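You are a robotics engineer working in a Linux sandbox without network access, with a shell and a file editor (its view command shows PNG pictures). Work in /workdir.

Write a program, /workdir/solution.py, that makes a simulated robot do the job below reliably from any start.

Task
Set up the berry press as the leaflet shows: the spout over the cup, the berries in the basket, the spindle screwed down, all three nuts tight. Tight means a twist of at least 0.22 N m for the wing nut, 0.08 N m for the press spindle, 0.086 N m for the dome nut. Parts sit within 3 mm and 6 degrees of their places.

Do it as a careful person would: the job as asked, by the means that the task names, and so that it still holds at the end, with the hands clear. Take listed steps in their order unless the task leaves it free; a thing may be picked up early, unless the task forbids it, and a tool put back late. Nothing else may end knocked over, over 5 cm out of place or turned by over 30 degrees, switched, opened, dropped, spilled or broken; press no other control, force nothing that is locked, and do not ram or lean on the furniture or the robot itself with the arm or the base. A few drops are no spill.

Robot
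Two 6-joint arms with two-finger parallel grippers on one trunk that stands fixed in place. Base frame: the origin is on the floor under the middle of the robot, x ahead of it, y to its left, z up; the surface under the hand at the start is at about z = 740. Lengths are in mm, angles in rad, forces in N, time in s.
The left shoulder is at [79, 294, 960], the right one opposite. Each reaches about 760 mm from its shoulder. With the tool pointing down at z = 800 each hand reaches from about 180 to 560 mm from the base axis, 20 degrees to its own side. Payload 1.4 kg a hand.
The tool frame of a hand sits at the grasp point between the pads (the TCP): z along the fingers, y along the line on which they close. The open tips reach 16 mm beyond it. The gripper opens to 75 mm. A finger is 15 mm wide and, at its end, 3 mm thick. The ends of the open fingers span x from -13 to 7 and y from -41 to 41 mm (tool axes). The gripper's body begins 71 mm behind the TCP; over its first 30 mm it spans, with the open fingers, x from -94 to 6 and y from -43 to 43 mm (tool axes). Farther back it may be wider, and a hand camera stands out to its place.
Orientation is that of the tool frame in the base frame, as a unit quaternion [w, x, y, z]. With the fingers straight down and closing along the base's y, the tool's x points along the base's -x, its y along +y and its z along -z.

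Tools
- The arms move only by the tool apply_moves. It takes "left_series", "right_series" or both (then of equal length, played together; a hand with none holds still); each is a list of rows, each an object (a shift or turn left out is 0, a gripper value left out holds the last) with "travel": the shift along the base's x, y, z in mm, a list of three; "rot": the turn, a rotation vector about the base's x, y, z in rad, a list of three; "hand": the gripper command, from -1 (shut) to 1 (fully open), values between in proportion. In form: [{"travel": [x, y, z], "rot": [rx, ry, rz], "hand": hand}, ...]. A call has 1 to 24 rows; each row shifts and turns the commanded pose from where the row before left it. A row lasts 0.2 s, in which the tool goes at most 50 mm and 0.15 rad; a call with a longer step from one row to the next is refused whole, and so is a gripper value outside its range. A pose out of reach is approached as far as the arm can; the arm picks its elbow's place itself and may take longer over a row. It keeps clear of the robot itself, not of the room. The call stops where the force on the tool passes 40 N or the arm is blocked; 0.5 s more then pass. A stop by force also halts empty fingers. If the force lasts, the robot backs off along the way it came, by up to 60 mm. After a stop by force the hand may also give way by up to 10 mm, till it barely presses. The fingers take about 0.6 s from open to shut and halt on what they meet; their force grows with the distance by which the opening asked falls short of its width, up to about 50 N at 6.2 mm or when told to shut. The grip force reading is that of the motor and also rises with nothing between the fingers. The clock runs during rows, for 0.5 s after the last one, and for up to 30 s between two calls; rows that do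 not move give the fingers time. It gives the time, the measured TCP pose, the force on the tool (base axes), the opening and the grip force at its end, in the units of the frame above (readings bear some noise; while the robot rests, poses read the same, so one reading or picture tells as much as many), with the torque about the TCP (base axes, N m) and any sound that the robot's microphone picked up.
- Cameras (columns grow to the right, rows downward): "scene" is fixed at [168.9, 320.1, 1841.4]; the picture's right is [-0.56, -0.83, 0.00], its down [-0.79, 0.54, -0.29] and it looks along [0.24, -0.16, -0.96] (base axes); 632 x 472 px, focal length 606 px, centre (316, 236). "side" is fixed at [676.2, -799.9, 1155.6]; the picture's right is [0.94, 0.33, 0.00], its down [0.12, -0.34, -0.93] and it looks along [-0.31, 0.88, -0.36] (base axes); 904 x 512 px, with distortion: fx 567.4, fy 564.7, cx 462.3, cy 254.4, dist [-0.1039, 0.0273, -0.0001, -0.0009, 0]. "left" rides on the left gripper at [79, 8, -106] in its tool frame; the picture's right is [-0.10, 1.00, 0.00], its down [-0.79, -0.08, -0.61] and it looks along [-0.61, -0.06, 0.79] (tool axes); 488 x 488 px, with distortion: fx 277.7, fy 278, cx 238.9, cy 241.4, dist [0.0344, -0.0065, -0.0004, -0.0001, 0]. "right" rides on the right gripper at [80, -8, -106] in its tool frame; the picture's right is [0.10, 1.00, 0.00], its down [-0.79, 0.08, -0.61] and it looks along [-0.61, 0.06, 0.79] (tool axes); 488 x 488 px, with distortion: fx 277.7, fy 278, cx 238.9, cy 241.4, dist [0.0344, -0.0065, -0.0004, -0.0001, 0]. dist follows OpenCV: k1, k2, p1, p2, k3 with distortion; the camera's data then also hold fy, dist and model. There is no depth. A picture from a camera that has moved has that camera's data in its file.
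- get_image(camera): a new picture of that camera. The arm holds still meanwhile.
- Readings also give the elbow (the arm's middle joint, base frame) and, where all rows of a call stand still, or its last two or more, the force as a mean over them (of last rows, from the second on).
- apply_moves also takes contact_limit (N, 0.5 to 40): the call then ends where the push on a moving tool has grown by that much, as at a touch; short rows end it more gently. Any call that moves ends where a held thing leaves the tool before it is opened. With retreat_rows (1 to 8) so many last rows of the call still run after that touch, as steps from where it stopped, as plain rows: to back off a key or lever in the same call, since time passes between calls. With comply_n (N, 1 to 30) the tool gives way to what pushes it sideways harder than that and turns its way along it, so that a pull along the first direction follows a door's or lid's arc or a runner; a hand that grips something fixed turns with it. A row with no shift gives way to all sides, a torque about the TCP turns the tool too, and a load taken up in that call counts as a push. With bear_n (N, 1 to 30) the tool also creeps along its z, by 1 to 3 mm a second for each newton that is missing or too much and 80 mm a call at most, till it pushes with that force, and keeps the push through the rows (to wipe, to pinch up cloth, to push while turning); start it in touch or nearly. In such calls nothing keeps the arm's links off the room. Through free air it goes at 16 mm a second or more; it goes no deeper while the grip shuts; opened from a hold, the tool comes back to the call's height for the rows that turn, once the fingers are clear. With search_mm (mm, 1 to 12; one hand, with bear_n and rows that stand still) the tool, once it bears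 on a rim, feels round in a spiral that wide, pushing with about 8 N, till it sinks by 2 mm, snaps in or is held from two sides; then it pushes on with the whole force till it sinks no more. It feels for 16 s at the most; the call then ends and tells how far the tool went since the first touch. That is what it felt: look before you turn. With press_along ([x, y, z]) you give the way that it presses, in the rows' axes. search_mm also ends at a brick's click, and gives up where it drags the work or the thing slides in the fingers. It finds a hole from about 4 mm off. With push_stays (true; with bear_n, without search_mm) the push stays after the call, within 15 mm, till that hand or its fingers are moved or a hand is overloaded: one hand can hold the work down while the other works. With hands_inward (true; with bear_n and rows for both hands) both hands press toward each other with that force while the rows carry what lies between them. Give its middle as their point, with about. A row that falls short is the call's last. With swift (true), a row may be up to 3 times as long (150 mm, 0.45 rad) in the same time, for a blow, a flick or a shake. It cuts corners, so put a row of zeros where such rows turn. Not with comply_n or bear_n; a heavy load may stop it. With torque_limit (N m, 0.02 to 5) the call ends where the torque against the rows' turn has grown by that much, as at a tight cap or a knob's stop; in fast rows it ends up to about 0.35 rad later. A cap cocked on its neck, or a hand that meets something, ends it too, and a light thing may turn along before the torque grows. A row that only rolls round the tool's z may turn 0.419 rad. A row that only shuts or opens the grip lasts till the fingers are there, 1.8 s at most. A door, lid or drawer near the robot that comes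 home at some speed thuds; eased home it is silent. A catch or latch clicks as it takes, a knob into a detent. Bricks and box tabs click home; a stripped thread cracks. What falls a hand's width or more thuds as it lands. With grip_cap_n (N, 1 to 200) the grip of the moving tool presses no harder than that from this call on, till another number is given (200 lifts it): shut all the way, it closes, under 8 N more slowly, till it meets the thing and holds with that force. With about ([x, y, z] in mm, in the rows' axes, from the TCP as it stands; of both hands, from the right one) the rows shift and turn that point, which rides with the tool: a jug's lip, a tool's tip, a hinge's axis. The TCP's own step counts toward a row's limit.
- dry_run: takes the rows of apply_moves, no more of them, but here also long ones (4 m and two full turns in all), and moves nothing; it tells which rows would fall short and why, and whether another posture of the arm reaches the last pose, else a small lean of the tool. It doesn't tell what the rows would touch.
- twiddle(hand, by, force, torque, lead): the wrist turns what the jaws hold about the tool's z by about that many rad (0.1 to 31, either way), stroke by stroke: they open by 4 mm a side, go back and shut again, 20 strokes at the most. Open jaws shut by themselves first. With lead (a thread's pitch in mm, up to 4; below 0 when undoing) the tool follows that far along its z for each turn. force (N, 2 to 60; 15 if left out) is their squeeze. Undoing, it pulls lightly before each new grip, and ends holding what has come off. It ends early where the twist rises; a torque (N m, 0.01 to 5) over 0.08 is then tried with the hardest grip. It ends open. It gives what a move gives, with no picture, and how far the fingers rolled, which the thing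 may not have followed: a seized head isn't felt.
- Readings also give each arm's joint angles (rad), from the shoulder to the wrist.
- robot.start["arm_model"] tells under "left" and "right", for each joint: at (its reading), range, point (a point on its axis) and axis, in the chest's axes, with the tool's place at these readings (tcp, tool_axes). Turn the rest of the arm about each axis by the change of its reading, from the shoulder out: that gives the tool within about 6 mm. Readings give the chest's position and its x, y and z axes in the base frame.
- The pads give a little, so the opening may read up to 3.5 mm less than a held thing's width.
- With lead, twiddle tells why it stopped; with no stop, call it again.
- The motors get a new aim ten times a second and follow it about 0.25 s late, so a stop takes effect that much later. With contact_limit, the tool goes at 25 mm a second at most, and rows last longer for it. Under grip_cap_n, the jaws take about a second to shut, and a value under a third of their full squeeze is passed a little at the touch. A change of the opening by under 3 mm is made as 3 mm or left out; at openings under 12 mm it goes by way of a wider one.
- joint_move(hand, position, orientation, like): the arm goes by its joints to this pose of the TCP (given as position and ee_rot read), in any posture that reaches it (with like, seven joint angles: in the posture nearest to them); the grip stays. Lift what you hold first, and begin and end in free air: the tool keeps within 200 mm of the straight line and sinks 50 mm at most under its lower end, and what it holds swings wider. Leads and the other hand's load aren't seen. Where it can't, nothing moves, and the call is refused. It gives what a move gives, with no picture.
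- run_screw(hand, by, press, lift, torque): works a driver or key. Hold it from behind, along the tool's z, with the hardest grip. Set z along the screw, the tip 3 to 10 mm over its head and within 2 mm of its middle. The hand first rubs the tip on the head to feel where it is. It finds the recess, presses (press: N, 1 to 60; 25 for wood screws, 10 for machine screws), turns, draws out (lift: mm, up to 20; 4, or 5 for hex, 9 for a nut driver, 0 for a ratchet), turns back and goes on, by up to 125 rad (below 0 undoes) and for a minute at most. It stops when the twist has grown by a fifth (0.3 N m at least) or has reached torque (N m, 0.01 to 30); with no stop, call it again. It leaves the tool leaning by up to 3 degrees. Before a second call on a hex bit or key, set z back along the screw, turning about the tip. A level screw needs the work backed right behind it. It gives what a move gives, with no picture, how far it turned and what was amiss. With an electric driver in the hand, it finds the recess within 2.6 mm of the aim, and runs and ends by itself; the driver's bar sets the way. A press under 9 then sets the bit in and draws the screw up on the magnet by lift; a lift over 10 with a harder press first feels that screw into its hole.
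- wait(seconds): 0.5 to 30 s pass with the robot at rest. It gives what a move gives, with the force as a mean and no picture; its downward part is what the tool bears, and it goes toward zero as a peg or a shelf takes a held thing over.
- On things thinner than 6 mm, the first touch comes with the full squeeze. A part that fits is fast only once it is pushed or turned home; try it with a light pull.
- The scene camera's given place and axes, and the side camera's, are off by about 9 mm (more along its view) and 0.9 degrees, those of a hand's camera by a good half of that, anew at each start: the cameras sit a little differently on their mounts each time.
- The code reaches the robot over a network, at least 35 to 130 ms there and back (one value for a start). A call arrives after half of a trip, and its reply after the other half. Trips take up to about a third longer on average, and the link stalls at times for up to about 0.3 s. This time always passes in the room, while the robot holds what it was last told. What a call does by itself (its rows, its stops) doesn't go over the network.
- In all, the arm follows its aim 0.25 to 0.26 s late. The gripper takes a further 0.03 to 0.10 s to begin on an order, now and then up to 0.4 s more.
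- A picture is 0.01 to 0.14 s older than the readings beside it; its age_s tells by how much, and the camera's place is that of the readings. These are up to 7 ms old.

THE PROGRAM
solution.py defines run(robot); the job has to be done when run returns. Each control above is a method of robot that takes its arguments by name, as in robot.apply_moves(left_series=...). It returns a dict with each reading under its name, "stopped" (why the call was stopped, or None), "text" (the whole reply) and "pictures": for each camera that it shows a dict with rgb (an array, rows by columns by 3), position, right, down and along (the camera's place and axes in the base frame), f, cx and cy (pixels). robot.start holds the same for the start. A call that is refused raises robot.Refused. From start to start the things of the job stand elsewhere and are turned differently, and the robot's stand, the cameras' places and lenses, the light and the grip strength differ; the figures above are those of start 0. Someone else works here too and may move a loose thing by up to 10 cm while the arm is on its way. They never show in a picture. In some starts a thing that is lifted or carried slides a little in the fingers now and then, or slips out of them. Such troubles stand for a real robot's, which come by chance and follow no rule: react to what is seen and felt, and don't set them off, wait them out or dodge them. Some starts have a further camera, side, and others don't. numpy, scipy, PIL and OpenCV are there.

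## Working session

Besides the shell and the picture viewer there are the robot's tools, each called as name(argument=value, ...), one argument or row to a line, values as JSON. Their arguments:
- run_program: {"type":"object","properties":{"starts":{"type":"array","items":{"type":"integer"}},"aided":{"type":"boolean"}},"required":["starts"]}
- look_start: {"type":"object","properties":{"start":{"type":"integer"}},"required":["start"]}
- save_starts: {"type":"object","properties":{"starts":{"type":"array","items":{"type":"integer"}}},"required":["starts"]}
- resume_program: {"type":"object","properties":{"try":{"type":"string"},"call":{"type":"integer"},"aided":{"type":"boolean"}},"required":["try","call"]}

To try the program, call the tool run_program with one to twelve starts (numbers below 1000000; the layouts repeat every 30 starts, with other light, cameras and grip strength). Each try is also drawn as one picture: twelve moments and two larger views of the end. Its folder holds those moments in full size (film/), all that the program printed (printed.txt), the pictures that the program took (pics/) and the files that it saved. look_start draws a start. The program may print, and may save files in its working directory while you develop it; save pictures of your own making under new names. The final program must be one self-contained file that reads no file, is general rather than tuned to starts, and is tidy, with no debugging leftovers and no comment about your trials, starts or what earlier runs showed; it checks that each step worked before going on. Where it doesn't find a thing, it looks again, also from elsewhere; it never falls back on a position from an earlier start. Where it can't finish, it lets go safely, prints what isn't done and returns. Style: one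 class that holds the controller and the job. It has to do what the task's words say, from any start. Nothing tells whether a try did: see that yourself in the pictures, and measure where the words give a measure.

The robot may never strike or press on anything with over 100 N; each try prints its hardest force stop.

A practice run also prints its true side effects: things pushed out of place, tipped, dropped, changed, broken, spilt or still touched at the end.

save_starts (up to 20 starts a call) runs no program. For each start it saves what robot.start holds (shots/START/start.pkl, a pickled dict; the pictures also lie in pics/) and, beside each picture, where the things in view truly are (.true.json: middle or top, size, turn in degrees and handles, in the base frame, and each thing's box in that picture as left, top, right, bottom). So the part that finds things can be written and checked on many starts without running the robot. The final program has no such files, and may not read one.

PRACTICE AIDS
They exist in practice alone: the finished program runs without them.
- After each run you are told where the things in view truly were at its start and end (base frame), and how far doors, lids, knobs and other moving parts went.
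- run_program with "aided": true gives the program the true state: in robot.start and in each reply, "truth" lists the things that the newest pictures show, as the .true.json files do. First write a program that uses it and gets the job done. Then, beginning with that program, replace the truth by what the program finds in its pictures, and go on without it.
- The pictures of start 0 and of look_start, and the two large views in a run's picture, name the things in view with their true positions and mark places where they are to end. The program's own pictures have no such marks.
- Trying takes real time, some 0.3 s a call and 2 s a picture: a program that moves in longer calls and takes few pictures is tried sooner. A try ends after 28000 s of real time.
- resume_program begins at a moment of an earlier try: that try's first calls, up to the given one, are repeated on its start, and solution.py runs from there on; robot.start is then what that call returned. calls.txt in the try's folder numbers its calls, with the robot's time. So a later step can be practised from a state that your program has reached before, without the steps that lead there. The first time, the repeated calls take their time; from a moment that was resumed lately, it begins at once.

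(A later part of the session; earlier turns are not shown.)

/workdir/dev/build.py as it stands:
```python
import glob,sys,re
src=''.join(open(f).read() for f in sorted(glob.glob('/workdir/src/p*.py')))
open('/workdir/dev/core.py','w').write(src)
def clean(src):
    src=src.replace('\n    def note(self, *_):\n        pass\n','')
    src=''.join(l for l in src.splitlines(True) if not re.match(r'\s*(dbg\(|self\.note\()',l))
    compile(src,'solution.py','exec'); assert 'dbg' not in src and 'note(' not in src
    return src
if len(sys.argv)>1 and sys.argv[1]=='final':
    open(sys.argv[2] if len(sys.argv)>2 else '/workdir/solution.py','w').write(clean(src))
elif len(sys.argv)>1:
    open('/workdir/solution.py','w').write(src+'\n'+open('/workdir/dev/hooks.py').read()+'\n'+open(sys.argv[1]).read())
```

```bash
cd /workdir && python3 dev/build.py dev/t_f.py && cat dev/t_f.py && ls runs | tail -20 && for s in 19 3 16 27; do grep -h "DROP\|width basket" runs/055_start$s/out.txt; done
```

```text
def run(robot):
    robot = Counting(robot); j = BerryPress(robot)
    _survey = j.survey
    def survey():
        _survey(); save_state(j, 'survey')
        print('SPOTS', {p.name: (None if p.spot is None else p.spot.round(1).tolist(), round(p.trust, 1)) for p in j.parts.values()})
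    j.survey = survey
    try:
        j.work()
    except Exception:
        print('CRASH', traceback.format_exc())
    print('END t', robot.t, 'cpu', time.process_time(), 'calls', robot.n)
052_start144
052_start145
052_start155
053_start155
054_start165
054_start166
054_start167
054_start168
054_start169
054_start170
054_start171
054_start172
054_start173
054_start176
054_start177
054_start178
055_start16
055_start19
055_start27
055_start3
DROP wing 1 h 145 call 46 tilt 90 z 748.0 moved 87 [703.0, -375.0, 748.0] 159.0
DROP wing 2 h 97 call 59 tilt 0 z 750.0 moved 11 [240.0, -70.0, 750.0] -84.0
DROP wing 2 h 55 call 71 tilt 125 z 8.0 moved 370 [610.0, -89.0, 8.0] 113.0
DROP dome h 69 call 82 tilt 126 z 749.0 moved 66 [349.0, -299.0, 749.0] 9.0
DROP plate h 141 call 93 tilt 0 z 756.0 moved 16 [282.0, -191.0, 756.0] 13.0
DROP plate h 113 call 106 tilt 0 z 756.0 moved 9 [274.0, -196.0, 756.0] 13.0
DROP plate h 88 call 119 tilt 0 z 756.0 moved 15 [260.0, -201.0, 756.0] 13.0
DROP plate h 102 call 132 tilt 0 z 756.0 moved 2 [260.0, -203.0, 756.0] 13.0
DROP handle h 130 call 143 tilt 0 z 745.0 moved 17 [477.0, -376.0, 745.0] -36.0
DROP handle h 147 call 156 tilt 0 z 745.0 moved 4 [478.0, -372.0, 745.0] -36.0
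DROP handle h 67 call 169 tilt 0 z 745.0 moved 6 [482.0, -377.0, 745.0] -37.0
DROP handle h 105 call 182 tilt 0 z 745.0 moved 8 [483.0, -369.0, 745.0] -48.0
DROP disc h 93 call 193 tilt 0 z 745.0 moved 21 [316.0, 452.0, 745.0] 178.0
DROP disc h 119 call 204 tilt 0 z 745.0 moved 6 [317.0, 446.0, 745.0] 178.0
DROP disc h 123 call 215 tilt 0 z 745.0 moved 8 [310.0, 443.0, 745.0] 178.0
DROP disc h 148 call 226 tilt 0 z 745.0 moved 9 [301.0, 440.0, 745.0] 178.0
DROP cup h 95 call 239 tilt 157 z 765.0 moved 84 [484.0, 96.0, 765.0] -119.0
DROP yoke h 85 call 255 tilt 0 z 750.0 moved 28 [653.0, -61.0, 750.0] 18.0
DROP yoke h 83 call 273 tilt 90 z 752.0 moved 30 [625.0, -51.0, 752.0] 25.0
DROP berries h 124 call 284 tilt 0 z 761.0 moved 15 [339.0, 359.0, 761.0] -123.0
DROP berries h 42 call 295 tilt 0 z 761.0 moved 5 [335.0, 362.0, 761.0] -123.0
DROP berries h 47 call 306 tilt 0 z 761.0 moved 5 [333.0, 357.0, 761.0] -123.0
DROP berries h 120 call 317 tilt 0 z 761.0 moved 7 [327.0, 353.0, 761.0] -122.0
   width basket 59.5
DROP basket h 85 call 328 tilt 90 z 770.0 moved 58 [423.0, 387.0, 770.0] -75.0
DROP wing 1 h 71 call 47 tilt 0 z 750.0 moved 8 [585.0, -358.0, 750.0] 32.0
DROP wing 1 h 121 call 58 tilt 0 z 750.0 moved 5 [581.0, -355.0, 750.0] 33.0
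DROP wing 1 h 61 call 69 tilt 0 z 750.0 moved 4 [578.0, -358.0, 750.0] 35.0
DROP wing 1 h 133 call 80 tilt 125 z 748.0 moved 34 [549.0, -341.0, 748.0] 63.0
DROP wing 2 h 79 call 91 tilt 0 z 750.0 moved 3 [252.0, -229.0, 750.0] -120.0
DROP wing 2 h 73 call 102 tilt 0 z 750.0 moved 9 [255.0, -237.0, 750.0] -120.0
DROP wing 2 h 149 call 113 tilt 0 z 750.0 moved 8 [258.0, -244.0, 750.0] -120.0
DROP wing 2 h 86 call 124 tilt 0 z 750.0 moved 7 [252.0, -247.0, 750.0] -120.0
DROP dome h 147 call 135 tilt 0 z 750.0 moved 4 [377.0, -292.0, 750.0] 34.0
DROP dome h 142 call 146 tilt 0 z 750.0 moved 8 [369.0, -293.0, 750.0] 33.0
DROP dome h 139 call 157 tilt 0 z 750.0 moved 8 [361.0, -294.0, 750.0] 33.0
DROP dome h 95 call 168 tilt 0 z 750.0 moved 12 [361.0, -282.0, 750.0] 33.0
DROP plate h 146 call 179 tilt 0 z 756.0 moved 9 [443.0, -270.0, 756.0] 21.0
DROP plate h 109 call 190 tilt 0 z 756.0 moved 12 [431.0, -267.0, 756.0] 19.0
DROP plate h 115 call 201 tilt 0 z 756.0 moved 8 [424.0, -264.0, 756.0] 15.0
DROP plate failed the right arm was stopped: stopped in row 7 (right hand): the held thing left the tool; the commanded pose is now the measured one
DROP handle h 54 call 231 tilt 0 z 745.0 moved 9 [643.0, 40.0, 745.0] 99.0
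DROP handle h 106 call 246 tilt 0 z 745.0 moved 6 [641.0, 46.0, 745.0] 108.0
DROP handle h 125 call 260 tilt 0 z 745.0 moved 9 [632.0, 43.0, 745.0] 107.0
DROP handle failed the handle is not where it was
DROP disc h 84 call 281 tilt 0 z 745.0 moved 5 [346.0, 199.0, 745.0] 151.0
DROP disc h 92 call 292 tilt 0 z 745.0 moved 1 [347.0, 199.0, 745.0] 150.0
DROP disc h 74 call 303 tilt 0 z 745.0 moved 7 [343.0, 205.0, 745.0] 150.0
DROP disc h 121 call 314 tilt 0 z 745.0 moved 6 [341.0, 199.0, 745.0] 153.0
DROP cup h 116 call 326 tilt 0 z 757.0 moved 9 [533.0, 79.0, 757.0] -149.0
DROP cup h 88 call 339 tilt 0 z 757.0 moved 12 [543.0, 85.0, 757.0] -147.0
DROP cup h 136 call 351 tilt 0 z 757.0 moved 5 [538.0, 87.0, 757.0] -147.0
DROP cup h 114 call 363 tilt 154 z 766.0 moved 88 [455.0, 117.0, 766.0] -74.0
DROP yoke h 123 call 375 tilt 0 z 750.0 moved 16 [531.0, -157.0, 750.0] 107.0
DROP yoke h 58 call 386 tilt 90 z 752.0 moved 47 [488.0, -175.0, 752.0] 106.0
DROP berries h 67 call 397 tilt 0 z 761.0 moved 5 [463.0, 416.0, 761.0] -72.0
DROP berries h 139 call 408 tilt 0 z 761.0 moved 9 [460.0, 407.0, 761.0] -76.0
DROP berries h 121 call 419 tilt 0 z 761.0 moved 9 [452.0, 411.0, 761.0] -77.0
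DROP berries h 50 call 430 tilt 0 z 761.0 moved 6 [446.0, 411.0, 761.0] -77.0
   width basket 58.8
DROP basket h 146 call 441 tilt 0 z 774.0 moved 11 [277.0, 446.0, 774.0] -135.0
DROP basket h 41 call 452 tilt 90 z 770.0 moved 54 [311.0, 404.0, 770.0] -145.0
DROP wing 1 h 98 call 45 tilt 0 z 750.0 moved 5 [591.0, -147.0, 750.0] 76.0
DROP wing 1 failed the wing 1 is not where it was
DROP wing 2 h 129 call 69 tilt 125 z 748.0 moved 32 [312.0, -57.0, 748.0] -16.0
DROP dome h 84 call 80 tilt 0 z 750.0 moved 5 [430.0, -335.0, 750.0] -171.0
DROP dome h 106 call 91 tilt 0 z 750.0 moved 11 [419.0, -335.0, 750.0] -170.0
DROP dome h 124 call 102 tilt 0 z 750.0 moved 9 [410.0, -333.0, 750.0] -170.0
DROP dome h 48 call 113 tilt 0 z 750.0 moved 3 [407.0, -333.0, 750.0] -170.0
DROP plate h 49 call 124 tilt 0 z 756.0 moved 4 [440.0, -464.0, 756.0] -83.0
DROP plate h 67 call 135 tilt 0 z 756.0 moved 10 [431.0, -459.0, 756.0] -84.0
DROP plate h 87 call 146 tilt 0 z 756.0 moved 10 [422.0, -454.0, 756.0] -84.0
DROP plate h 72 call 157 tilt 0 z 756.0 moved 8 [416.0, -448.0, 756.0] -84.0
DROP handle h 56 call 168 tilt 0 z 745.0 moved 2 [478.0, -253.0, 745.0] -95.0
DROP handle h 59 call 179 tilt 0 z 745.0 moved 6 [473.0, -250.0, 745.0] -90.0
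DROP handle h 41 call 190 tilt 0 z 745.0 moved 1 [472.0, -251.0, 745.0] -90.0
DROP handle h 146 call 201 tilt 0 z 745.0 moved 4 [471.0, -255.0, 745.0] -71.0
DROP disc h 90 call 212 tilt 0 z 745.0 moved 8 [325.0, 378.0, 745.0] 77.0
DROP disc h 94 call 223 tilt 0 z 745.0 moved 11 [314.0, 375.0, 745.0] 77.0
DROP disc h 87 call 234 tilt 0 z 745.0 moved 2 [314.0, 373.0, 745.0] 75.0
DROP disc h 100 call 245 tilt 0 z 745.0 moved 10 [315.0, 363.0, 745.0] 74.0
DROP cup h 56 call 256 tilt 0 z 757.0 moved 4 [349.0, 195.0, 757.0] 100.0
DROP cup h 90 call 267 tilt 0 z 757.0 moved 10 [343.0, 187.0, 757.0] 99.0
DROP cup h 75 call 278 tilt 0 z 757.0 moved 5 [341.0, 192.0, 757.0] 99.0
DROP cup h 114 call 289 tilt 0 z 757.0 moved 10 [335.0, 184.0, 757.0] 99.0
DROP yoke h 149 call 300 tilt 0 z 750.0 moved 12 [616.0, -319.0, 750.0] -53.0
DROP yoke h 60 call 311 tilt 0 z 750.0 moved 23 [594.0, -314.0, 750.0] -55.0
DROP yoke h 90 call 322 tilt 0 z 750.0 moved 6 [588.0, -312.0, 750.0] -57.0
DROP yoke h 100 call 333 tilt 0 z 750.0 moved 7 [586.0, -305.0, 750.0] -60.0
DROP berries h 44 call 344 tilt 0 z 761.0 moved 1 [454.0, 411.0, 761.0] -98.0
DROP berries h 144 call 355 tilt 0 z 761.0 moved 14 [441.0, 407.0, 761.0] -98.0
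DROP berries h 93 call 366 tilt 0 z 761.0 moved 12 [431.0, 413.0, 761.0] -99.0
DROP berries h 88 call 377 tilt 0 z 761.0 moved 9 [424.0, 408.0, 761.0] -99.0
   width basket 59.4
DROP basket h 117 call 388 tilt 0 z 774.0 moved 4 [578.0, 388.0, 774.0] -8.0
DROP basket h 126 call 399 tilt 0 z 774.0 moved 14 [575.0, 402.0, 774.0] -8.0
DROP basket h 148 call 410 tilt 0 z 774.0 moved 4 [574.0, 406.0, 774.0] -5.0
DROP basket h 76 call 421 tilt 90 z 770.0 moved 89 [502.0, 354.0, 770.0] -86.0
DROP wing 1 no hold
DROP wing 2 no hold
DROP dome h 108 call 45 tilt 93 z 749.0 moved 59 [451.0, -118.0, 749.0] -36.0
DROP plate h 54 call 56 tilt 0 z 756.0 moved 12 [398.0, -321.0, 756.0] -13.0
DROP plate h 83 call 69 tilt 0 z 756.0 moved 9 [392.0, -314.0, 756.0] -13.0
DROP plate h 52 call 82 tilt 0 z 756.0 moved 11 [385.0, -322.0, 756.0] -13.0
DROP plate h 43 call 95 tilt 0 z 756.0 moved 11 [374.0, -321.0, 756.0] -13.0
DROP handle h 143 call 109 tilt 0 z 745.0 moved 10 [317.0, -203.0, 745.0] 97.0
DROP handle h 128 call 120 tilt 0 z 745.0 moved 2 [317.0, -205.0, 745.0] 99.0
DROP handle h 42 call 131 tilt 0 z 745.0 moved 7 [312.0, -210.0, 745.0] 99.0
DROP handle h 127 call 142 tilt 0 z 745.0 moved 9 [303.0, -213.0, 745.0] 98.0
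DROP disc h 118 call 153 tilt 0 z 745.0 moved 17 [319.0, 516.0, 745.0] -152.0
DROP disc h 76 call 166 tilt 0 z 745.0 moved 22 [317.0, 520.0, 745.0] -153.0
DROP cup h 88 call 179 tilt 86 z 761.0 moved 108 [368.0, 536.0, 761.0] -137.0
DROP yoke h 109 call 192 tilt 0 z 750.0 moved 28 [608.0, -49.0, 750.0] 78.0
DROP yoke h 130 call 210 tilt 0 z 750.0 moved 27 [608.0, -56.0, 750.0] 83.0
DROP berries h 75 call 228 tilt 0 z 761.0 moved 14 [295.0, 350.0, 761.0] -108.0
DROP berries h 146 call 243 tilt 0 z 761.0 moved 21 [296.0, 351.0, 761.0] -107.0
   width basket 58.5
DROP basket h 110 call 256 tilt 0 z 774.0 moved 24 [441.0, 404.0, 774.0] 70.0
DROP basket h 117 call 269 tilt 0 z 774.0 moved 25 [445.0, 405.0, 774.0] 70.0
```

```bash
cd /workdir && cat src/p2_models.py
```

```text
# ---------------------------------------------------------------- the parts and the fingers
# Each part has its origin at the middle of its underside. The frame's origin lies under the
# press axis, with the posts along x and the cup toward -y.

POST_X, POST_TOP, SHOULDER, PLATTER, RING_Y = 80.0, 180.6, 152.7, 52.3, -92.8
BASE_PLATE = [(-104.5, 59.7), (-104.5, -60), (-40, -127.5), (40, -127.5), (104.5, -60), (104.5, 59.7)]


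def yoke_solids(z):
    return [prism(box(-93.7, 93.7, -11.9, 11.9), z, z + 15.5, (0.7, 1, 0.5), step=2.5, trim=1),
            Lathe([(11.9, 15.5, 0.6), (11.9, 20.2, 1), (7.4, 20.2, 1), (7.4, 15.5, 0)], pose(p=z * UP), step=1.5),
            *[Lathe([(4.7, 15.6, 1.5)], pose(p=(x, 0, z))) for x in (-POST_X, POST_X)]]


SOLIDS = {
    "frame": [
        prism(BASE_PLATE, 3.5, 12, (0.3, 1, 0), step=4, trim=12),
        Lathe([(22.6, 15.5, 0.5), (22.6, 12, 0.3)], pose(p=(0, RING_Y, 0)), 0, 3),
        Lathe([(25, 12, 0), (25, 45.4, 0), (56.7, 45.4, 0.5), (56.7, PLATTER, 1), (0, PLATTER, 0)], outline=0),
        *[Lathe([(11, 12, 0), (11, 20.6, 0.5), (6.9, 25.4, 0.3), (6.9, SHOULDER, 1), (3.9, SHOULDER, 0.3),
                 (3.9, POST_TOP, 1), (0, POST_TOP, 0)], pose(p=(x, 0, 0)), step=2.5) for x in (-POST_X, POST_X)]],
    "cup": [Lathe([(0, 0, 0), (20.45, 0, 0.5), (24, 31.6, 0.5), (24.3, 33.1, -1), (23.9, 34.15, -1), (22.8, 34.6, -1),
                   (21.75, 34.15, -1), (21.3, 33.1, -1), (21.3, 31.6, 0), (17.2, 3, 0.3), (0, 3, 0)])],
    "pan": [
        Lathe([(0, 0, 0), (49.3, 0, 0.5), (50, 20, 1), (46.9, 20, 1), (46.9, 4.2, 0.5), (3.7, 4.2, 0.5),
               (3.7, 11, 1), (0, 11, 0)], step=2.5),
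        prism(box(-9, 9, -82, -50), 1.3, 3.8, (0.5, 0.3, 0)),
        *[prism(box(x, x + 3, -82, -50), 3.8, 13, (0, 1, 0.5)) for x in (-9, 6)]],
    "disc": [Lathe([(5.3, 0, 0.3), (26.5, 0, 0.6), (26.5, 9.2, 1), (5.3, 9.2, 1.5), (5.3, 0, 0)])],
    "basket": [Lathe([(27.1, 0, 0.3), (30, 0, 0.6), (30, 67, 1), (27.1, 67, 1), (27.1, 0, 0)])],
    "berries": [Lathe([(0, 0, 0), (19.3, 0, -1), (23, 4.1, -1), (24.1, 12.4, -1), (24.4, 25.6, -1), (22.3, 36.3, -1),
                       (13.7, 41, -1), (0, 41.5, 0)])],
    "plate": [Lathe([(0, 0, 0), (26.5, 0, 0.5), (26.5, 9, 1), (10, 9.9, 0.6), (10, 32, 1), (0, 32, 0)])],
    "yoke": yoke_solids(0),
    "wing": [
        Lathe([(0, 0, 0), (9, 0, 0.7), (9.2, 10.3, 1), (4.4, 10.3, 1), (4.4, 2, 0), (0, 2, 0)], step=1.5),
        *[prism([(8 * s, 2.4), (18.2 * s, 7.6), (20.6 * s, 18.8), (13.5 * s, 21.3), (8.3 * s, 11)], -2, 2,
                (1, 1, 1), pose(rot_x(PI / 2)), 1.5) for s in (-1, 1)]],
    "spindle": [Lathe([(0, 0, 0), (5.3, 0, 1), (6.8, 1.5, 0), (6.8, 44.2, 0.3), (13.1, 44.2, 1), (13.1, 56.1, 1),
                       (3.8, 56.1, 0.3), (3.8, 74, 1), (0, 74, 0)], step=1.5)],
    "handle": [
        Lathe([(4.4, 0, 0.5), (13.9, 0, 1), (13.9, 10, 0.6), (4.4, 10, 1), (4.4, 0, 0)], step=1.5),
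        *[Lathe([(3.8, 13, 0), (3.85, 27.1, 0), (5.1, 30.1, 0), (5.1, 36.6, 0), (2.7, 38.5, 0.7), (0, 39, 0)],
                pose(rot_z(k * PI / 2) @ rot_y(PI / 2), (0, 0, 5.2)), step=1.5) for k in range(4)]],
    "dome": [Lathe([(0, 0, 0), (9.5, 0, 1), (9.5, 7.9, 0.5), (9.05, 8.9, 0), (9.05, 12, 0.3), (6.9, 16, 0.3),
                    (4.6, 19.1, 0.3), (0, 19.1, 0)], step=1.2)],
    "leaflet": [prism([(-96, 0), (97, 0), (60, 265), (50, 265)], -210, 210, (1, 1, 1), pose(rot_z(PI / 2) @ rot_x(PI / 2)), 12)],
    "holder": [Lathe([(0, 0, 0), (28, 0, 0.6), (28, 25.8, 1), (7.8, 25.8, 1), (7.8, 4, 0.2), (0, 4, 0)])],
}

# How much brighter, redder and bluer than the table each kind of thing is on the whole, as logarithms.
STEEL, BRASS = (0, -0.12, 0.22), (-0.43, 0.135, -0.4)
TINTS = {"frame": (-0.66, 0.52, 0.16), "cup": (-0.1, -0.12, 0.25), "pan": STEEL, "disc": (-0.14, 0.07, -0.11),
         "basket": (-0.17, -0.03, 0.08), "berries": (-0.52, 0.43, 0.38), "plate": STEEL, "yoke": (-0.79, 0.56, 0.05),
         "wing": BRASS, "spindle": (-0.12, -0.06, 0.14), "handle": (-0.77, -0.04, 0.14), "dome": BRASS,
         "leaflet": (0.22, -0.04, 0.24), "holder": (-0.9, 0.25, 0.08)}

# The share of a kind's edges that has to show for a match to be more likely right than wrong.
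SHARES = {"frame": 0.25, "cup": 0.32, "pan": 0.3, "disc": 0.35, "basket": 0.36, "berries": 0.33, "plate": 0.37, "yoke": 0.27,
          "wing": 0.3, "spindle": 0.29, "handle": 0.28, "dome": 0.38, "leaflet": 0.17, "holder": 0.28}

# The order in which the kinds are sought in a picture: the plainest first, and together those that may be mixed up.
ROUNDS = [["frame"], ["leaflet"], ["yoke", "holder", "handle", "berries", "pan"], ["cup", "plate", "disc", "wing", "dome"],
          ["basket", "spindle"]]

# Sections of a finger in the tool frame: z and thickness at its front, x, y and z of its back edge.
FINGER = [(15, 2.95, 5.1, 0.06, 15), (8, 4.27, -3.5, 0.04, 14.42), (-2, 6.0, -10.56, 0.15, 7.37),
          (-12, 7.85, -16.35, 0.19, 1.09), (-28, 14.51, -24.57, 0.78, -7.79),
          (-44, 21.21, -32.81, 1.35, -16.75), (-56, 26.01, -40.34, 1.82, -25.32)]
ROBOT = Hull(STAND * list(product((-1, 1), repeat=3)))
RAIL = Hull([(x, y, z) for x in (-94, 9) for y in (-110, 110) for z in (-100, -55)])


def finger_solids(gap, pad=0.0):
    """Both fingers at this opening; with pad, widened by that much to mask what lies near them."""
    solids = []
    for s in (-1, 1):
        cuts = [np.array([(7.09, s * (gap / 2 + thick + pad), z + pad), (xb, s * (gap / 2 + yb - pad), zb + pad),
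                          (7.09, s * (gap / 2 + 0.39 - 0.06 * z - pad), z + pad)]) for z, thick, xb, yb, zb in FINGER]
        if pad:
            cuts.append(cuts[-1] + [(0, 0, -2), (-30, 0, -32), (0, 0, -2)])
            solids += [Hull(np.vstack(cuts[:4])), Hull(np.vstack(cuts[3:]))]
            continue
        for a, b in zip(cuts, cuts[1:]):
            lines = [line(p, q, w, 1.5) for p, q, w in zip(a, b, (1, 1, 0.3))]
            solids.append(Hull(np.vstack([a, b]), lines + [line(a[0], a[2], 3, 1.5)] * (a is cuts[0])))
    return solids


def pinch(point, heading, tilt, depth):
    """The tool's pose that has the middle of the pads at point, and the tips depth below it."""
    R = aim(0, tilt)
    ahead, _, height = R @ np.transpose([(7.1, 0, -20), (7.1, 0, 15.3), (-3.5, 0, 14.4), (-11, 0, 7), (-11, 0, -20)])
    tip = height.argmin()
    level = height[tip] + depth
    middle = np.mean([np.interp(level, height[tip::way], ahead[tip::way]) for way in (1, -1)])
    return pose(rot_z(heading), point) @ pose(R, (-middle, 0, -level))


class Grip:
    """A way to pinch a part as it lies on the table.

    The pads go to one of the points, at one of the headings and tilts (in degrees), and the tips reach
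    depth below it; grounded tips then rest on something. The hand comes in open by width + spare.
    """

    def __init__(self, points, headings, depth, width, spare=22, squeeze=200, grounded=True, risk=0,
                 tilts=(-25, -12, 0, 15, 25, 35, 42, 48, 52)):
        self.width, self.spare, self.squeeze, self.grounded, self.risk = width, spare, squeeze, grounded, risk
        self.height, self.open = points[0][2], min(width + spare, 75)
        self.pinches = np.array([pinch(point, np.arctan2(point[1], point[0]) * (width == 3) + heading * DEG, tilt * DEG, depth)
                                 for point in points for heading in headings for tilt in tilts])
        self.grasps = self.strains = None

    def fits(self, gap):
        """Whether the fingers, shut to this opening, have the part between them."""
        return max(self.width - 5, 0.8) < gap < self.width + 4


FAR = dict(grounded=False, tilts=(25, 40, 48, 53, 57, 59, 61))
RIM = [48.5 * rot_z(a * DEG)[:, 0] + 14 * UP for a in range(-45, 226, 15)]
COLLAR = 12.5

# For each part: how many turns leave it alike, its weight, the grip that sets it in its place,
# and shallow or askew grips that only serve to bring it nearer.
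HANDLING = {
    "cup": (24, 0.5, Grip([(0, 0, 22)], [0], 13, 44, 20, 25, False)),
    "pan": (1, 2.1, Grip(RIM, [-90, 90], 7.5, 3, grounded=False)),
    "disc": (24, 0.2, Grip([(0, 0, 5.5)], [0], 5.5, 53, 20)),
    "basket": (24, 1.5, Grip([(0, 0, 50)], [0], 13, 60, 15, grounded=False)),
    "fallen basket": (24, 1.5, Grip([(10, 0, 30)], [0, 180], 12, 60, 15, 25, False, tilts=(-45, -38, -15, 0, 15, 30, 40, 46, 52))),
    "berries": (24, 0.4, Grip([(0, 0, 29)], [0], 6, 47, 24, 5, False)),
    "plate": (24, 0.7, Grip([(0, 0, 21)], [0], 11.5, 20, 18), Grip([(0, 0, 27)], [0], 7, 20, **FAR)),
    "yoke": (2, 4.6, Grip([(x, 0, 9) for x in (0, -30, 30, -60, 60, -84, 84)], [0], 9, 24),
             Grip([(0, 0, 18.5)], range(45, 136, 9), 3, 24, 14, tilts=FAR["tilts"])),
    "wing": (2, 0.2, Grip([(0, 0, 5.5)], [0], 5.5, 18.4), Grip([(0, 0, 5.5)], [-36, -18, 18, 36], 5.5, 18.4, 26),
             *[Grip([(-16.5 - x, 0, 16)], range(-30, 31, 10), 4, 4, risk=0.6 * x, **FAR) for x in (0, 3, 5.5)]),
    "spindle": (24, 1.0, Grip([(COLLAR, 0, 12)], [0, 180], 12, 26, tilts=(-36, -25, -12, 0, 15, 30, 42, 48, 52)),
                Grip([(COLLAR, 0, 12)], [-22, 22, 158, 202], 12, 26, 28),
                Grip([(COLLAR - 1.3, 0, 23)], [*range(-120, -59, 10), *range(60, 121, 10)], 3, 12, **FAR)),
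    "handle": (4, 0.5, Grip([(0, 0, 5.5)], [45], 5.5, 27.8, 18)),
    "dome": (24, 0.2, Grip([(0, 0, 6)], [0], 6, 19)),
}

# The leaflet's steps: the part that each one sits on and its place from there, the heights above
# that place at which it enters and at which it is let go, and how far it may lie aside.
Step = namedtuple("Step", "on place entry release play")
STEPS = {
    "cup": Step(None, (0, RING_Y, 12), 3.5, 0, 1.5),
    "pan": Step(None, (0, 0, PLATTER), 6.3, 0, 1.5),
    "disc": Step("pan", (0, 0, 4), 6.8, 0, 1.5),
    "basket": Step("disc", (0, 0, 0), 9.2, 0, 1.5),
    "berries": Step("basket", (0, 0, 9.2), 58, 40, 5),
    "plate": Step("basket", (0, 0, 50.5), 16.5, 0, 1.5),
    "yoke": Step(None, (0, 0, SHOULDER), POST_TOP - SHOULDER, 0, 1.5),
    "wing 1": Step(None, (-POST_X, 0, SHOULDER + 15.5), 12.4, 7.8, 1.5),
    "wing 2": Step(None, (POST_X, 0, SHOULDER + 15.5), 12.4, 7.8, 1.5),
    "spindle": Step(None, (0, 0, SHOULDER - 12), 32.2, 24.3, 1.5),
    "handle": Step("spindle", (0, 0, 56.1), 17.9, 0, 1.5),
    "dome": Step("spindle", (0, 0, 66.9), 7.1, 7.1, 1.5),
}

# The parts that sit loosely one in another round the press axis.
STACK = ("pan", "disc", "basket", "plate")

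# A thread's pitch, the twist that makes it tight, the height on the part at which the fingers
# turn it, and the opening at which they go round it.
Thread = namedtuple("Thread", "pitch tight grip open")
THREADS = {"wing": Thread(1.25, 0.22, 7, 50), "spindle": Thread(6.0, 0.08, 48, 40), "dome": Thread(1.25, 0.086, 6, 33)}

# The poses of parts that lie on their sides, and how many turns on the table then leave them alike.
RESTS = {"spindle": (pose(rot_y(81.6 * DEG), (-37, 0, 6.5)), 1), "fallen basket": (pose(rot_y(PI / 2), (-33.5, 0, 30)), 2)}


class Part:
    """A thing on the table. It lies at spot (x, y, yaw), sits at seat in the frame, or is in a hand."""

    def __init__(self, name, slot):
        self.name, self.kind, self.slot = name, name.split()[0], slot
        self.solids, self.tint = SOLIDS[self.kind], np.array(TINTS[self.kind])
        self.step, self.enough = STEPS.get(name), {"frame": 0.42, "cup": 0.42, "berries": 0.27, "spindle": 0.25}.get(name, 0.33)
        self.spot = self.seat = self.origin = None
        self.trust, self.caught = 0.0, False
        self.points = np.vstack([solid.edges(eye)[:, :3] for solid in self.solids for eye in 900 * np.eye(3)])
        self.cloud = self.points[::len(self.points) // 90 + 1]
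        self.size, self.centre = norm(self.points, axis=1).max(), self.points.mean(0)
        self.lie(self.kind)

    def lie(self, posture):
        """Sets how the part lies on the table, and the grips that go with that."""
        self.posture = posture
        self.turns, self.weight, *self.grips = HANDLING.get(posture, (24 if posture == "holder" else 1, 0))
        self.grip = self.grips[0] if self.grips else None
        self.rest, self.yaws = RESTS.get(posture, (pose(), self.turns))
        self.top = apply(self.rest, self.points)[:, 2].max()
        self.radius = norm(apply(self.rest, self.points)[:, :2], axis=1).max()
        self.alike = np.array([pose(rot_z(2 * PI * k / self.turns)) for k in range(self.turns)])
        for grip in self.grips:
            grip.grasps = self.alike[:None if grip is self.grip else self.yaws] @ (inv(self.rest) @ grip.pinches)[:, None]
            grip.strains = (self.weight * np.cross(grip.pinches[:, :3, 3], grip.pinches[:, :3, 1])[:, 2] / 170) ** 2 + grip.risk

    def footprint(self, T):
        """Evenly spaced points round the outline that the part has from above at the pose T."""
        corners = cv2.convexHull(apply(T, self.points)[:, :2].astype(np.float32))[:, 0] @ (1, 1j)
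        corners = np.append(corners, corners[0])
        marks = np.append(0, np.cumsum(np.abs(np.diff(corners))))
        return planar(np.interp(np.linspace(0, marks[-1], int(marks[-1] / 25) + 9)[1:], marks, corners))

    def spot_at(self, T):
        """The spot of the part at the pose T, turned as little from its known spot as its symmetry allows."""
        T, known = T @ inv(self.rest), 0 if self.spot is None else self.spot[2]
        return np.array([*T[:2, 3], known + wrap(yaw_of(T) - known, 2 * PI / self.yaws) * (self.yaws < 24)])

    def lift(self, grip):
        """How far above its hold the hand hovers on the table."""
        return max(45.0, self.top - grip.height + 35)
```

```bash
cd /workdir && cat src/pa_survey.py src/pb_job.py
```

```text
    # ------------------------------------------------------------ finding things

    def finds(self, view, parts, others):
        """What a picture shows of these parts, no two in one place: (odds, weight of the evidence, kind, pose)."""
        grid = grid_of(self.table, *TABLE_HALF + 10, 3)
        contrast, matches = contrasts(view.tints(grid)), []
        for kind in {part.kind: None for part in parts}:
            alike = [part for part in parts if part.kind == kind]
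            part = min(alike, key=lambda part: part.trust)
            points = [np.append(each.spot[:2], TABLE) for each in alike
                      if each.spot is not None and view.shown(each, self.pose_of(each), others) > 0.3]
            reaches = [0.4 * part.radius + 28] * len(points)
            for point in view.blobs(part, grid, contrast, others) if part.trust < SURE else ():
                if all(norm((point - each)[:2]) > 0.3 * part.radius + 15 for each in points):
                    points.append(point)
                    reaches.append(0.6 * part.radius + (30 if kind == "basket" else 8))
            missing = len(alike)
            for point, reach in zip(points, reaches):
                found = view.match(part, point, reach, others) if missing else []
                matches += [(odds, part, T) for odds, T in found if odds > -4]
                missing -= any(odds > 6 for odds, _ in found)
        matches.sort(key=lambda match: -match[0])
        outlines = [cv2.convexHull(view.project(apply(T, part.cloud)).astype(np.float32)) for _, part, T in matches]
        free, finds = np.ones(len(matches), bool), []
        for i, (odds, part, T) in enumerate(matches):
            if not free[i] or odds < -1.5:
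                continue
            lead = odds + 2
            for k, (rival, other, place) in enumerate(matches):
                shared = cv2.intersectConvexConvex(outlines[i], outlines[k])[0]
                if free[k] and shared > 0.4 * min(cv2.contourArea(outlines[i]), cv2.contourArea(outlines[k])):
                    free[k] = False
                    if other is not part or abs(wrap(offset(place, T)[5], 2 * PI / part.yaws)) > 0.3:
                        lead = min(lead, 2 * (odds - rival))
            sharp = min(1, max(1.3, part.radius / 40) / view.grain(T[:3, 3])) * view.shown(part, T, others)
            finds.append((odds, min(lead, 5) * sharp ** 2 + 0.02 * (odds + 2), part.kind, T))
        return finds

    def scan(self, view, arm=None, parts=None):
        """Notes what a picture shows of the things on the table."""
        loads = [each.load for each in self.arms if each.load]
        loose = [part for part in parts or self.parts.values() if part.seat is None and part not in loads]
        others = [(part.solids, self.pose_of(part)) for part in self.standing(loose) + loads]
        for kinds in ROUNDS:
            group, eye = [part for part in loose if part.kind in kinds], inv(view.T)
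            screens = {part: self.pose_of(part) for part in group if part.top > 100 and part.spot is not None}
            for odds, weight, kind, T in self.finds(view, group, others) if group else ():
                T = view.T @ eye @ T
                alike = [part for part in group if part.kind == kind]
                same = [part for part in alike if part.spot is not None and norm(
                    (part.spot_at(T) - part.spot) * (1, 1, 100)) < 20 + 0.1 * part.radius + 10 * view.grain(T[:3, 3])]
                part = max(same, key=lambda part: part.trust) if same else min(alike, key=lambda part: part.trust, default=None)
                dbg("   find", kind, "%.1f" % weight, part and part.name, "same" * len(same), T[:2, 3])
                if part is None or not same and weight < part.trust:
                    continue
                group = [each for each in group if each is not part]
                if not same or part.trust < min(weight, 1):
                    part.spot, part.trust = part.spot_at(T), part.trust * bool(same)
                    self.unsettle(part, 25, 0.15)
                part.trust += weight if arm else min(weight, 1.5)
                if odds > 2 or part.top > 100:
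                    screens[part] = T
                if arm and weight > 0.5 and part.name != "leaflet":
                    before = inv(view.T)
                    self.sight(arm, view, part, flat(*part.spot_at(T), (T @ inv(part.rest))[2, 3]) @ part.rest)
                    screens = {each: view.T @ before @ place for each, place in screens.items()}
            others += [(part.solids, T) for part, T in screens.items()]

    @staticmethod
    def prospects(cameras, points):
        """How likely each of these hand cameras is to make out a thing at each of the points."""
        rays = points - cameras[:, None, :3, 3]
        x, y, z = np.moveaxis(rays @ cameras[:, :3, :3], -1, 0)
        beside_fingers = (np.abs(x) < 0.72 * z) & (y < -0.12 * z) | (np.abs(x) < 0.15 * z) & (y < 0.35 * z)
        distance = norm(rays, axis=2)
        near = np.minimum(np.minimum(distance / 220, 320 / distance), 0.92) ** 1.5
        return (beside_fingers & (y > -0.72 * z)) * near * np.sqrt(np.abs(rays[..., 2]) / distance)

    def go_look(self, points, chances, eyes, arms=None):
        """Takes a hand to where it is likeliest to see a thing that has these chances to be at the points.

        It keeps away from the earlier places of the camera in eyes, and adds the new one.
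        Returns the arm, and how well it sees each point.
        """
        tall = [part for part in self.standing() if part.top > 100]
        lowest = TABLE + (90 if len(tall) == 2 else 240)
        likely = np.argsort(-chances)[:300] if np.sort(chances)[-300:].sum() > 0.8 * chances.sum() else slice(0, None, 4)
        options = []
        for arm in arms or self.arms:
            tools = arm.views[arm.views[:, 2, 3] > lowest]
            cameras = tools @ arm.mount
            fresh = np.prod([1 - 0.9 * np.exp(-(norm(cameras[:, :3, 3] - eye, axis=1) / 120) ** 2) for eye in eyes], 0)
            fresh = fresh * (1 - norm(tools[:, :3, 3] - arm.tool()[:3, 3], axis=1) / 3000) * np.exp(-arm.wariness(tools))
            options += zip(self.prospects(cameras, points[likely]) @ chances[likely] * fresh, fresh, [arm] * len(tools), tools)
        best = (0,)
        for hope, fresh, arm, T in sorted(options, key=lambda option: -option[0]):
            if hope < 1.15 * best[0] or hope == 0:
                break
            if self.room(arm, [arm.solve(T)], 75).min() < 35:
                continue
            eye = apply(T, arm.mount[:3, 3])
            shown = self.prospects((T @ arm.mount)[None], points)[0] * ~ROBOT.hides(points, eye)
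            for part in tall:
                back = inv(self.pose_of(part))
                local = apply(back, points)
                shown *= ~hidden(part.solids, local, apply(back, eye)) | (norm(local, axis=1).max() < part.size)
            best = max(best, (shown[likely] @ chances[likely] * fresh, arm, T, shown, eye), key=lambda option: option[0])
        if len(best) == 1:
            raise Trouble("no hand can look there")
        _, arm, T, shown, eye = best
        eyes.append(eye)
        self.make_way(arm)
        arm.tried.append(T)
        self.travel(arm, T, None if arm.load else 75)
        arm.tried.pop()
        return arm, shown

    def locate(self, parts, looks):
        """Looks from place after place till these parts are surely found."""
        points = grid_of(shifted(self.table, 12 * UP), *TABLE_HALF - 15, 20).reshape(-1, 3)
        unseen, eyes = 1.0 * (self.clearance(np.c_[points, 0 * points[:, 0]], self.parts.values()) > 0), []
        for _ in range(looks):
            chances = 0
            for part in parts:
                if part.trust < (1 if part.name == "leaflet" else SURE):
                    chances += unseen / len(points) * (1 if part.spot is None else 0.2)
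                    if part.spot is not None:
                        variance = self.covariance[part.slot, part.slot][0, 0] + 400 + 0.2 * part.radius ** 2
                        bell = np.exp(-0.5 * ((points[:, :2] - part.spot[:2]) ** 2).sum(1) / variance)
                        chances += np.sqrt(unseen) * bell / (bell.sum() + 1e-9)
            if not np.any(chances):
                return
            arm, shown = self.go_look(points, chances, eyes)
            dbg("LOOK", arm.name, eyes[-1], self.robot.t, {p.name: round(p.trust, 1) for p in parts if p.trust < SURE})
            self.scan(self.look(arm), arm)
            unseen *= 1 - shown

    def overview(self):
        """Parks both hands, and scans the scene camera's picture."""
        for arm in sorted(self.arms, key=lambda arm: -arm.side * arm.tool()[1, 3]):
            self.park(arm)
        self.scan(View(self.robot.get_image(camera="scene")["pictures"]["scene"]))

    def survey(self):
        """Finds everything on the table, and calibrates the hands' cameras and the arms on the way."""
        frame = self.frame
        self.scan(View(self.robot.start["pictures"]["scene"]), parts=[frame, self.parts["leaflet"]])
        self.overview()
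        for arm in self.arms:
            self.find_mount(arm)
        if frame.trust < 1:
            self.locate([frame], 20)
        if frame.trust < 1:
            raise Trouble("the frame is not found")
        before = frame.spot.copy()
        marks = [(x, 0, z) for x in (-POST_X, POST_X) for z in (20, 160)] + [(0, RING_Y, 15), (0, 0, PLATTER)]
        for arm in self.arms:
            eyes = []
            for _ in range(3):
                self.go_look(apply(self.pose_of(frame), marks), np.ones(len(marks)), eyes, [arm])
                self.scan(self.look(arm), arm, [frame])
            dbg("CAL", arm.errors / DEG, frame.spot)
        error = (frame.spot - before) * (1, 1, 0)
        self.table = shifted(self.table, error)
        for part in self.standing([frame]):
            part.spot += error
        self.locate(list(self.parts.values()), 24)
        corners = apply(self.table, [(*corner, 0) for corner in (TABLE_HALF - 35) * list(product((-1, 1), repeat=2))])
        self.area = np.vstack([corners[:, :2], *[part.footprint(self.pose_of(part)) for part in self.standing() if part.trust > SURE]])

    def lose(self, part):
        """Notes that a part has left a hand or its seat, and may be anywhere near."""
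        T = self.pose_of(part)
        dbg("LOST", part.name, T[:3, 3])
        for arm in self.arms:
            arm.load = None if arm.load is part else arm.load
        part.spot, part.seat, part.trust, part.caught = np.append(T[:2, 3], yaw_of(T)), None, 0, False

    def find_again(self, parts):
        """Looks for parts that aren't where they were thought to be. A basket that isn't found may lie another way."""
        basket = self.parts["basket"]
        last = copy(basket.spot)
        for part in parts:
            part.trust = 0
            self.unsettle(part, 60, 1)
        self.overview()
        self.locate(parts, 14)
        if basket in parts and basket.trust < FOUND and last is not None:
            basket.lie("fallen basket" if basket.posture == "basket" else "basket")
            basket.spot = np.append(last[:2], PI)

    # ------------------------------------------------------------ the steps

    def arrange(self, part):
        """Moves the frame if a part's step needs it. The yoke covers the posts, so its step is the last chance."""
        last = part.name == "yoke"
        for each in self.standing() if last else [part]:
            if each.grips and each.seat is None and self.take_cost(each) > AWKWARD:
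                self.move_frame(partial(self.crowding, each))
        if last or min(costs.min() for costs, _ in self.end_holds(part).values()) > 3.4:
            self.move_frame(self.overreach)

    def insert(self, part):
        """Brings a part to its place in the frame, and leaves it there; one with a thread has then taken on it."""
        if "yoke" in self.parts:
            self.arrange(part)
        arm, yaw = self.fetch(part)
        self.work_in(arm, self.room_to_catch(arm, yaw) if part.kind in THREADS else yaw)
        if part.kind in STACK:
            self.centre(arm)
        self.leave(arm, part.step.release if part.kind in THREADS else 0)
        return arm

    def leave(self, arm, height):
        """Lets go of the load, which is to stay this high over its seat."""
        part = arm.load
        yaw = yaw_of(inv(self.pose_of(self.frame)) @ self.pose_of(part))
        part.seat, part.caught = self.seat_for(part) @ pose(rot_z(yaw), height * UP), part.kind in THREADS
        part.lie(part.kind)
        self.let_go(arm, 14 if part.caught else 9, 40)

    def recover(self, part):
        """Looks for what is lost; for the part of this step first on its seat, if it was last near that."""
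        if part.trust < FOUND and part.spot is not None and self.frame.trust >= FOUND:
            seat = self.seat_for(part) @ pose(p=part.step.release * UP * (part.kind in THREADS))
            if norm(part.spot[:2] - (self.pose_of(self.frame) @ seat)[:2, 3]) < 25:
                part.spot, part.seat = None, seat
        if part.seat is not None and (part.caught or part.trust < FOUND):
            try:
                self.inspect(part)
            except Trouble as trouble:
                print("Trouble:", trouble)
        lost = [each for each in self.parts.values() if each.trust < FOUND and each.seat is None and each.name != "leaflet"]
        if lost:
            self.find_again(lost)

    def mount(self, part):
        """Does the leaflet's step for one part, and checks it."""
        for thing in (self.frame, part):
            if thing.trust < FOUND:
                raise Trouble("the %s is not found" % thing.name)
        if part.kind in THREADS:
            if not part.caught:
                self.insert(part)
            self.screw_down(part)
        elif part.seat is None or not self.sits_right(part):
            if not self.sits_right(part, self.insert(part)):
                raise Trouble("the %s does not sit right" % part.name)
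        part.seat[2, 3] = self.seat_for(part)[2, 3]
        if part.name == "yoke":
            self.frame.solids = self.frame.solids + yoke_solids(SHOULDER)
            del self.parts["yoke"]

    def free_hand(self, arm):
        """After trouble, gets a hand clear of the work, and puts down what it still holds."""
        arm.command = arm.forward(arm.q)
        self.resync(arm)
        part = arm.load
        if part:
            self.fingers(arm, 0, arm.grip.squeeze)
            if arm.gap < 0.35 * arm.grip.width:
                self.lose(part)
        if not arm.load:
            self.fingers(arm, min(arm.gap + 16, 75))
            return self.rise(arm, 30)
        miss = (inv(self.pose_of(self.frame) @ self.seat_for(part)) @ self.pose_of(part))[:3, 3]
        if norm(miss[:2]) < 15 and miss[2] < part.step.entry + 5:
            if self.stays_put(arm):
                return self.leave(arm, miss[2])
            self.rise(arm, part.step.entry + 10 - miss[2])
        self.set_down(arm)

    def persist(self, step, *parts):
        """Tries a step again after trouble, with the hands freed and whatever is lost sought anew."""
        for arm in self.arms:
            arm.tried = []
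        for attempt in range(TRIES):
            try:
                if attempt:
                    for arm in self.arms:
                        self.free_hand(arm)
                    for part in parts:
                        self.recover(part)
                return step(*parts)
            except (Trouble, self.robot.Refused) as trouble:
                print("Trouble:", trouble)
        raise Trouble("%d tries failed" % TRIES)

    def withdraw(self):
        """Leaves both hands empty and clear of the work."""
        for arm in self.arms:
            self.free_hand(arm)
        for arm in self.arms:
            self.park(arm)

    def work(self):
        to_do = list(STEPS)
        try:
            self.persist(self.survey)
            while to_do:
                self.persist(self.mount, self.parts[to_do[0]])
                dbg("DONE", to_do[0], self)
                del to_do[0]
            print("The press is set up.")
        except Trouble as trouble:
            print("Not done: %s (%s)." % (", ".join(to_do), trouble))
        try:
            self.persist(self.withdraw)
        except Trouble:
            print("The hands could not be withdrawn.")


def run(robot):
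    BerryPress(robot).work()
```

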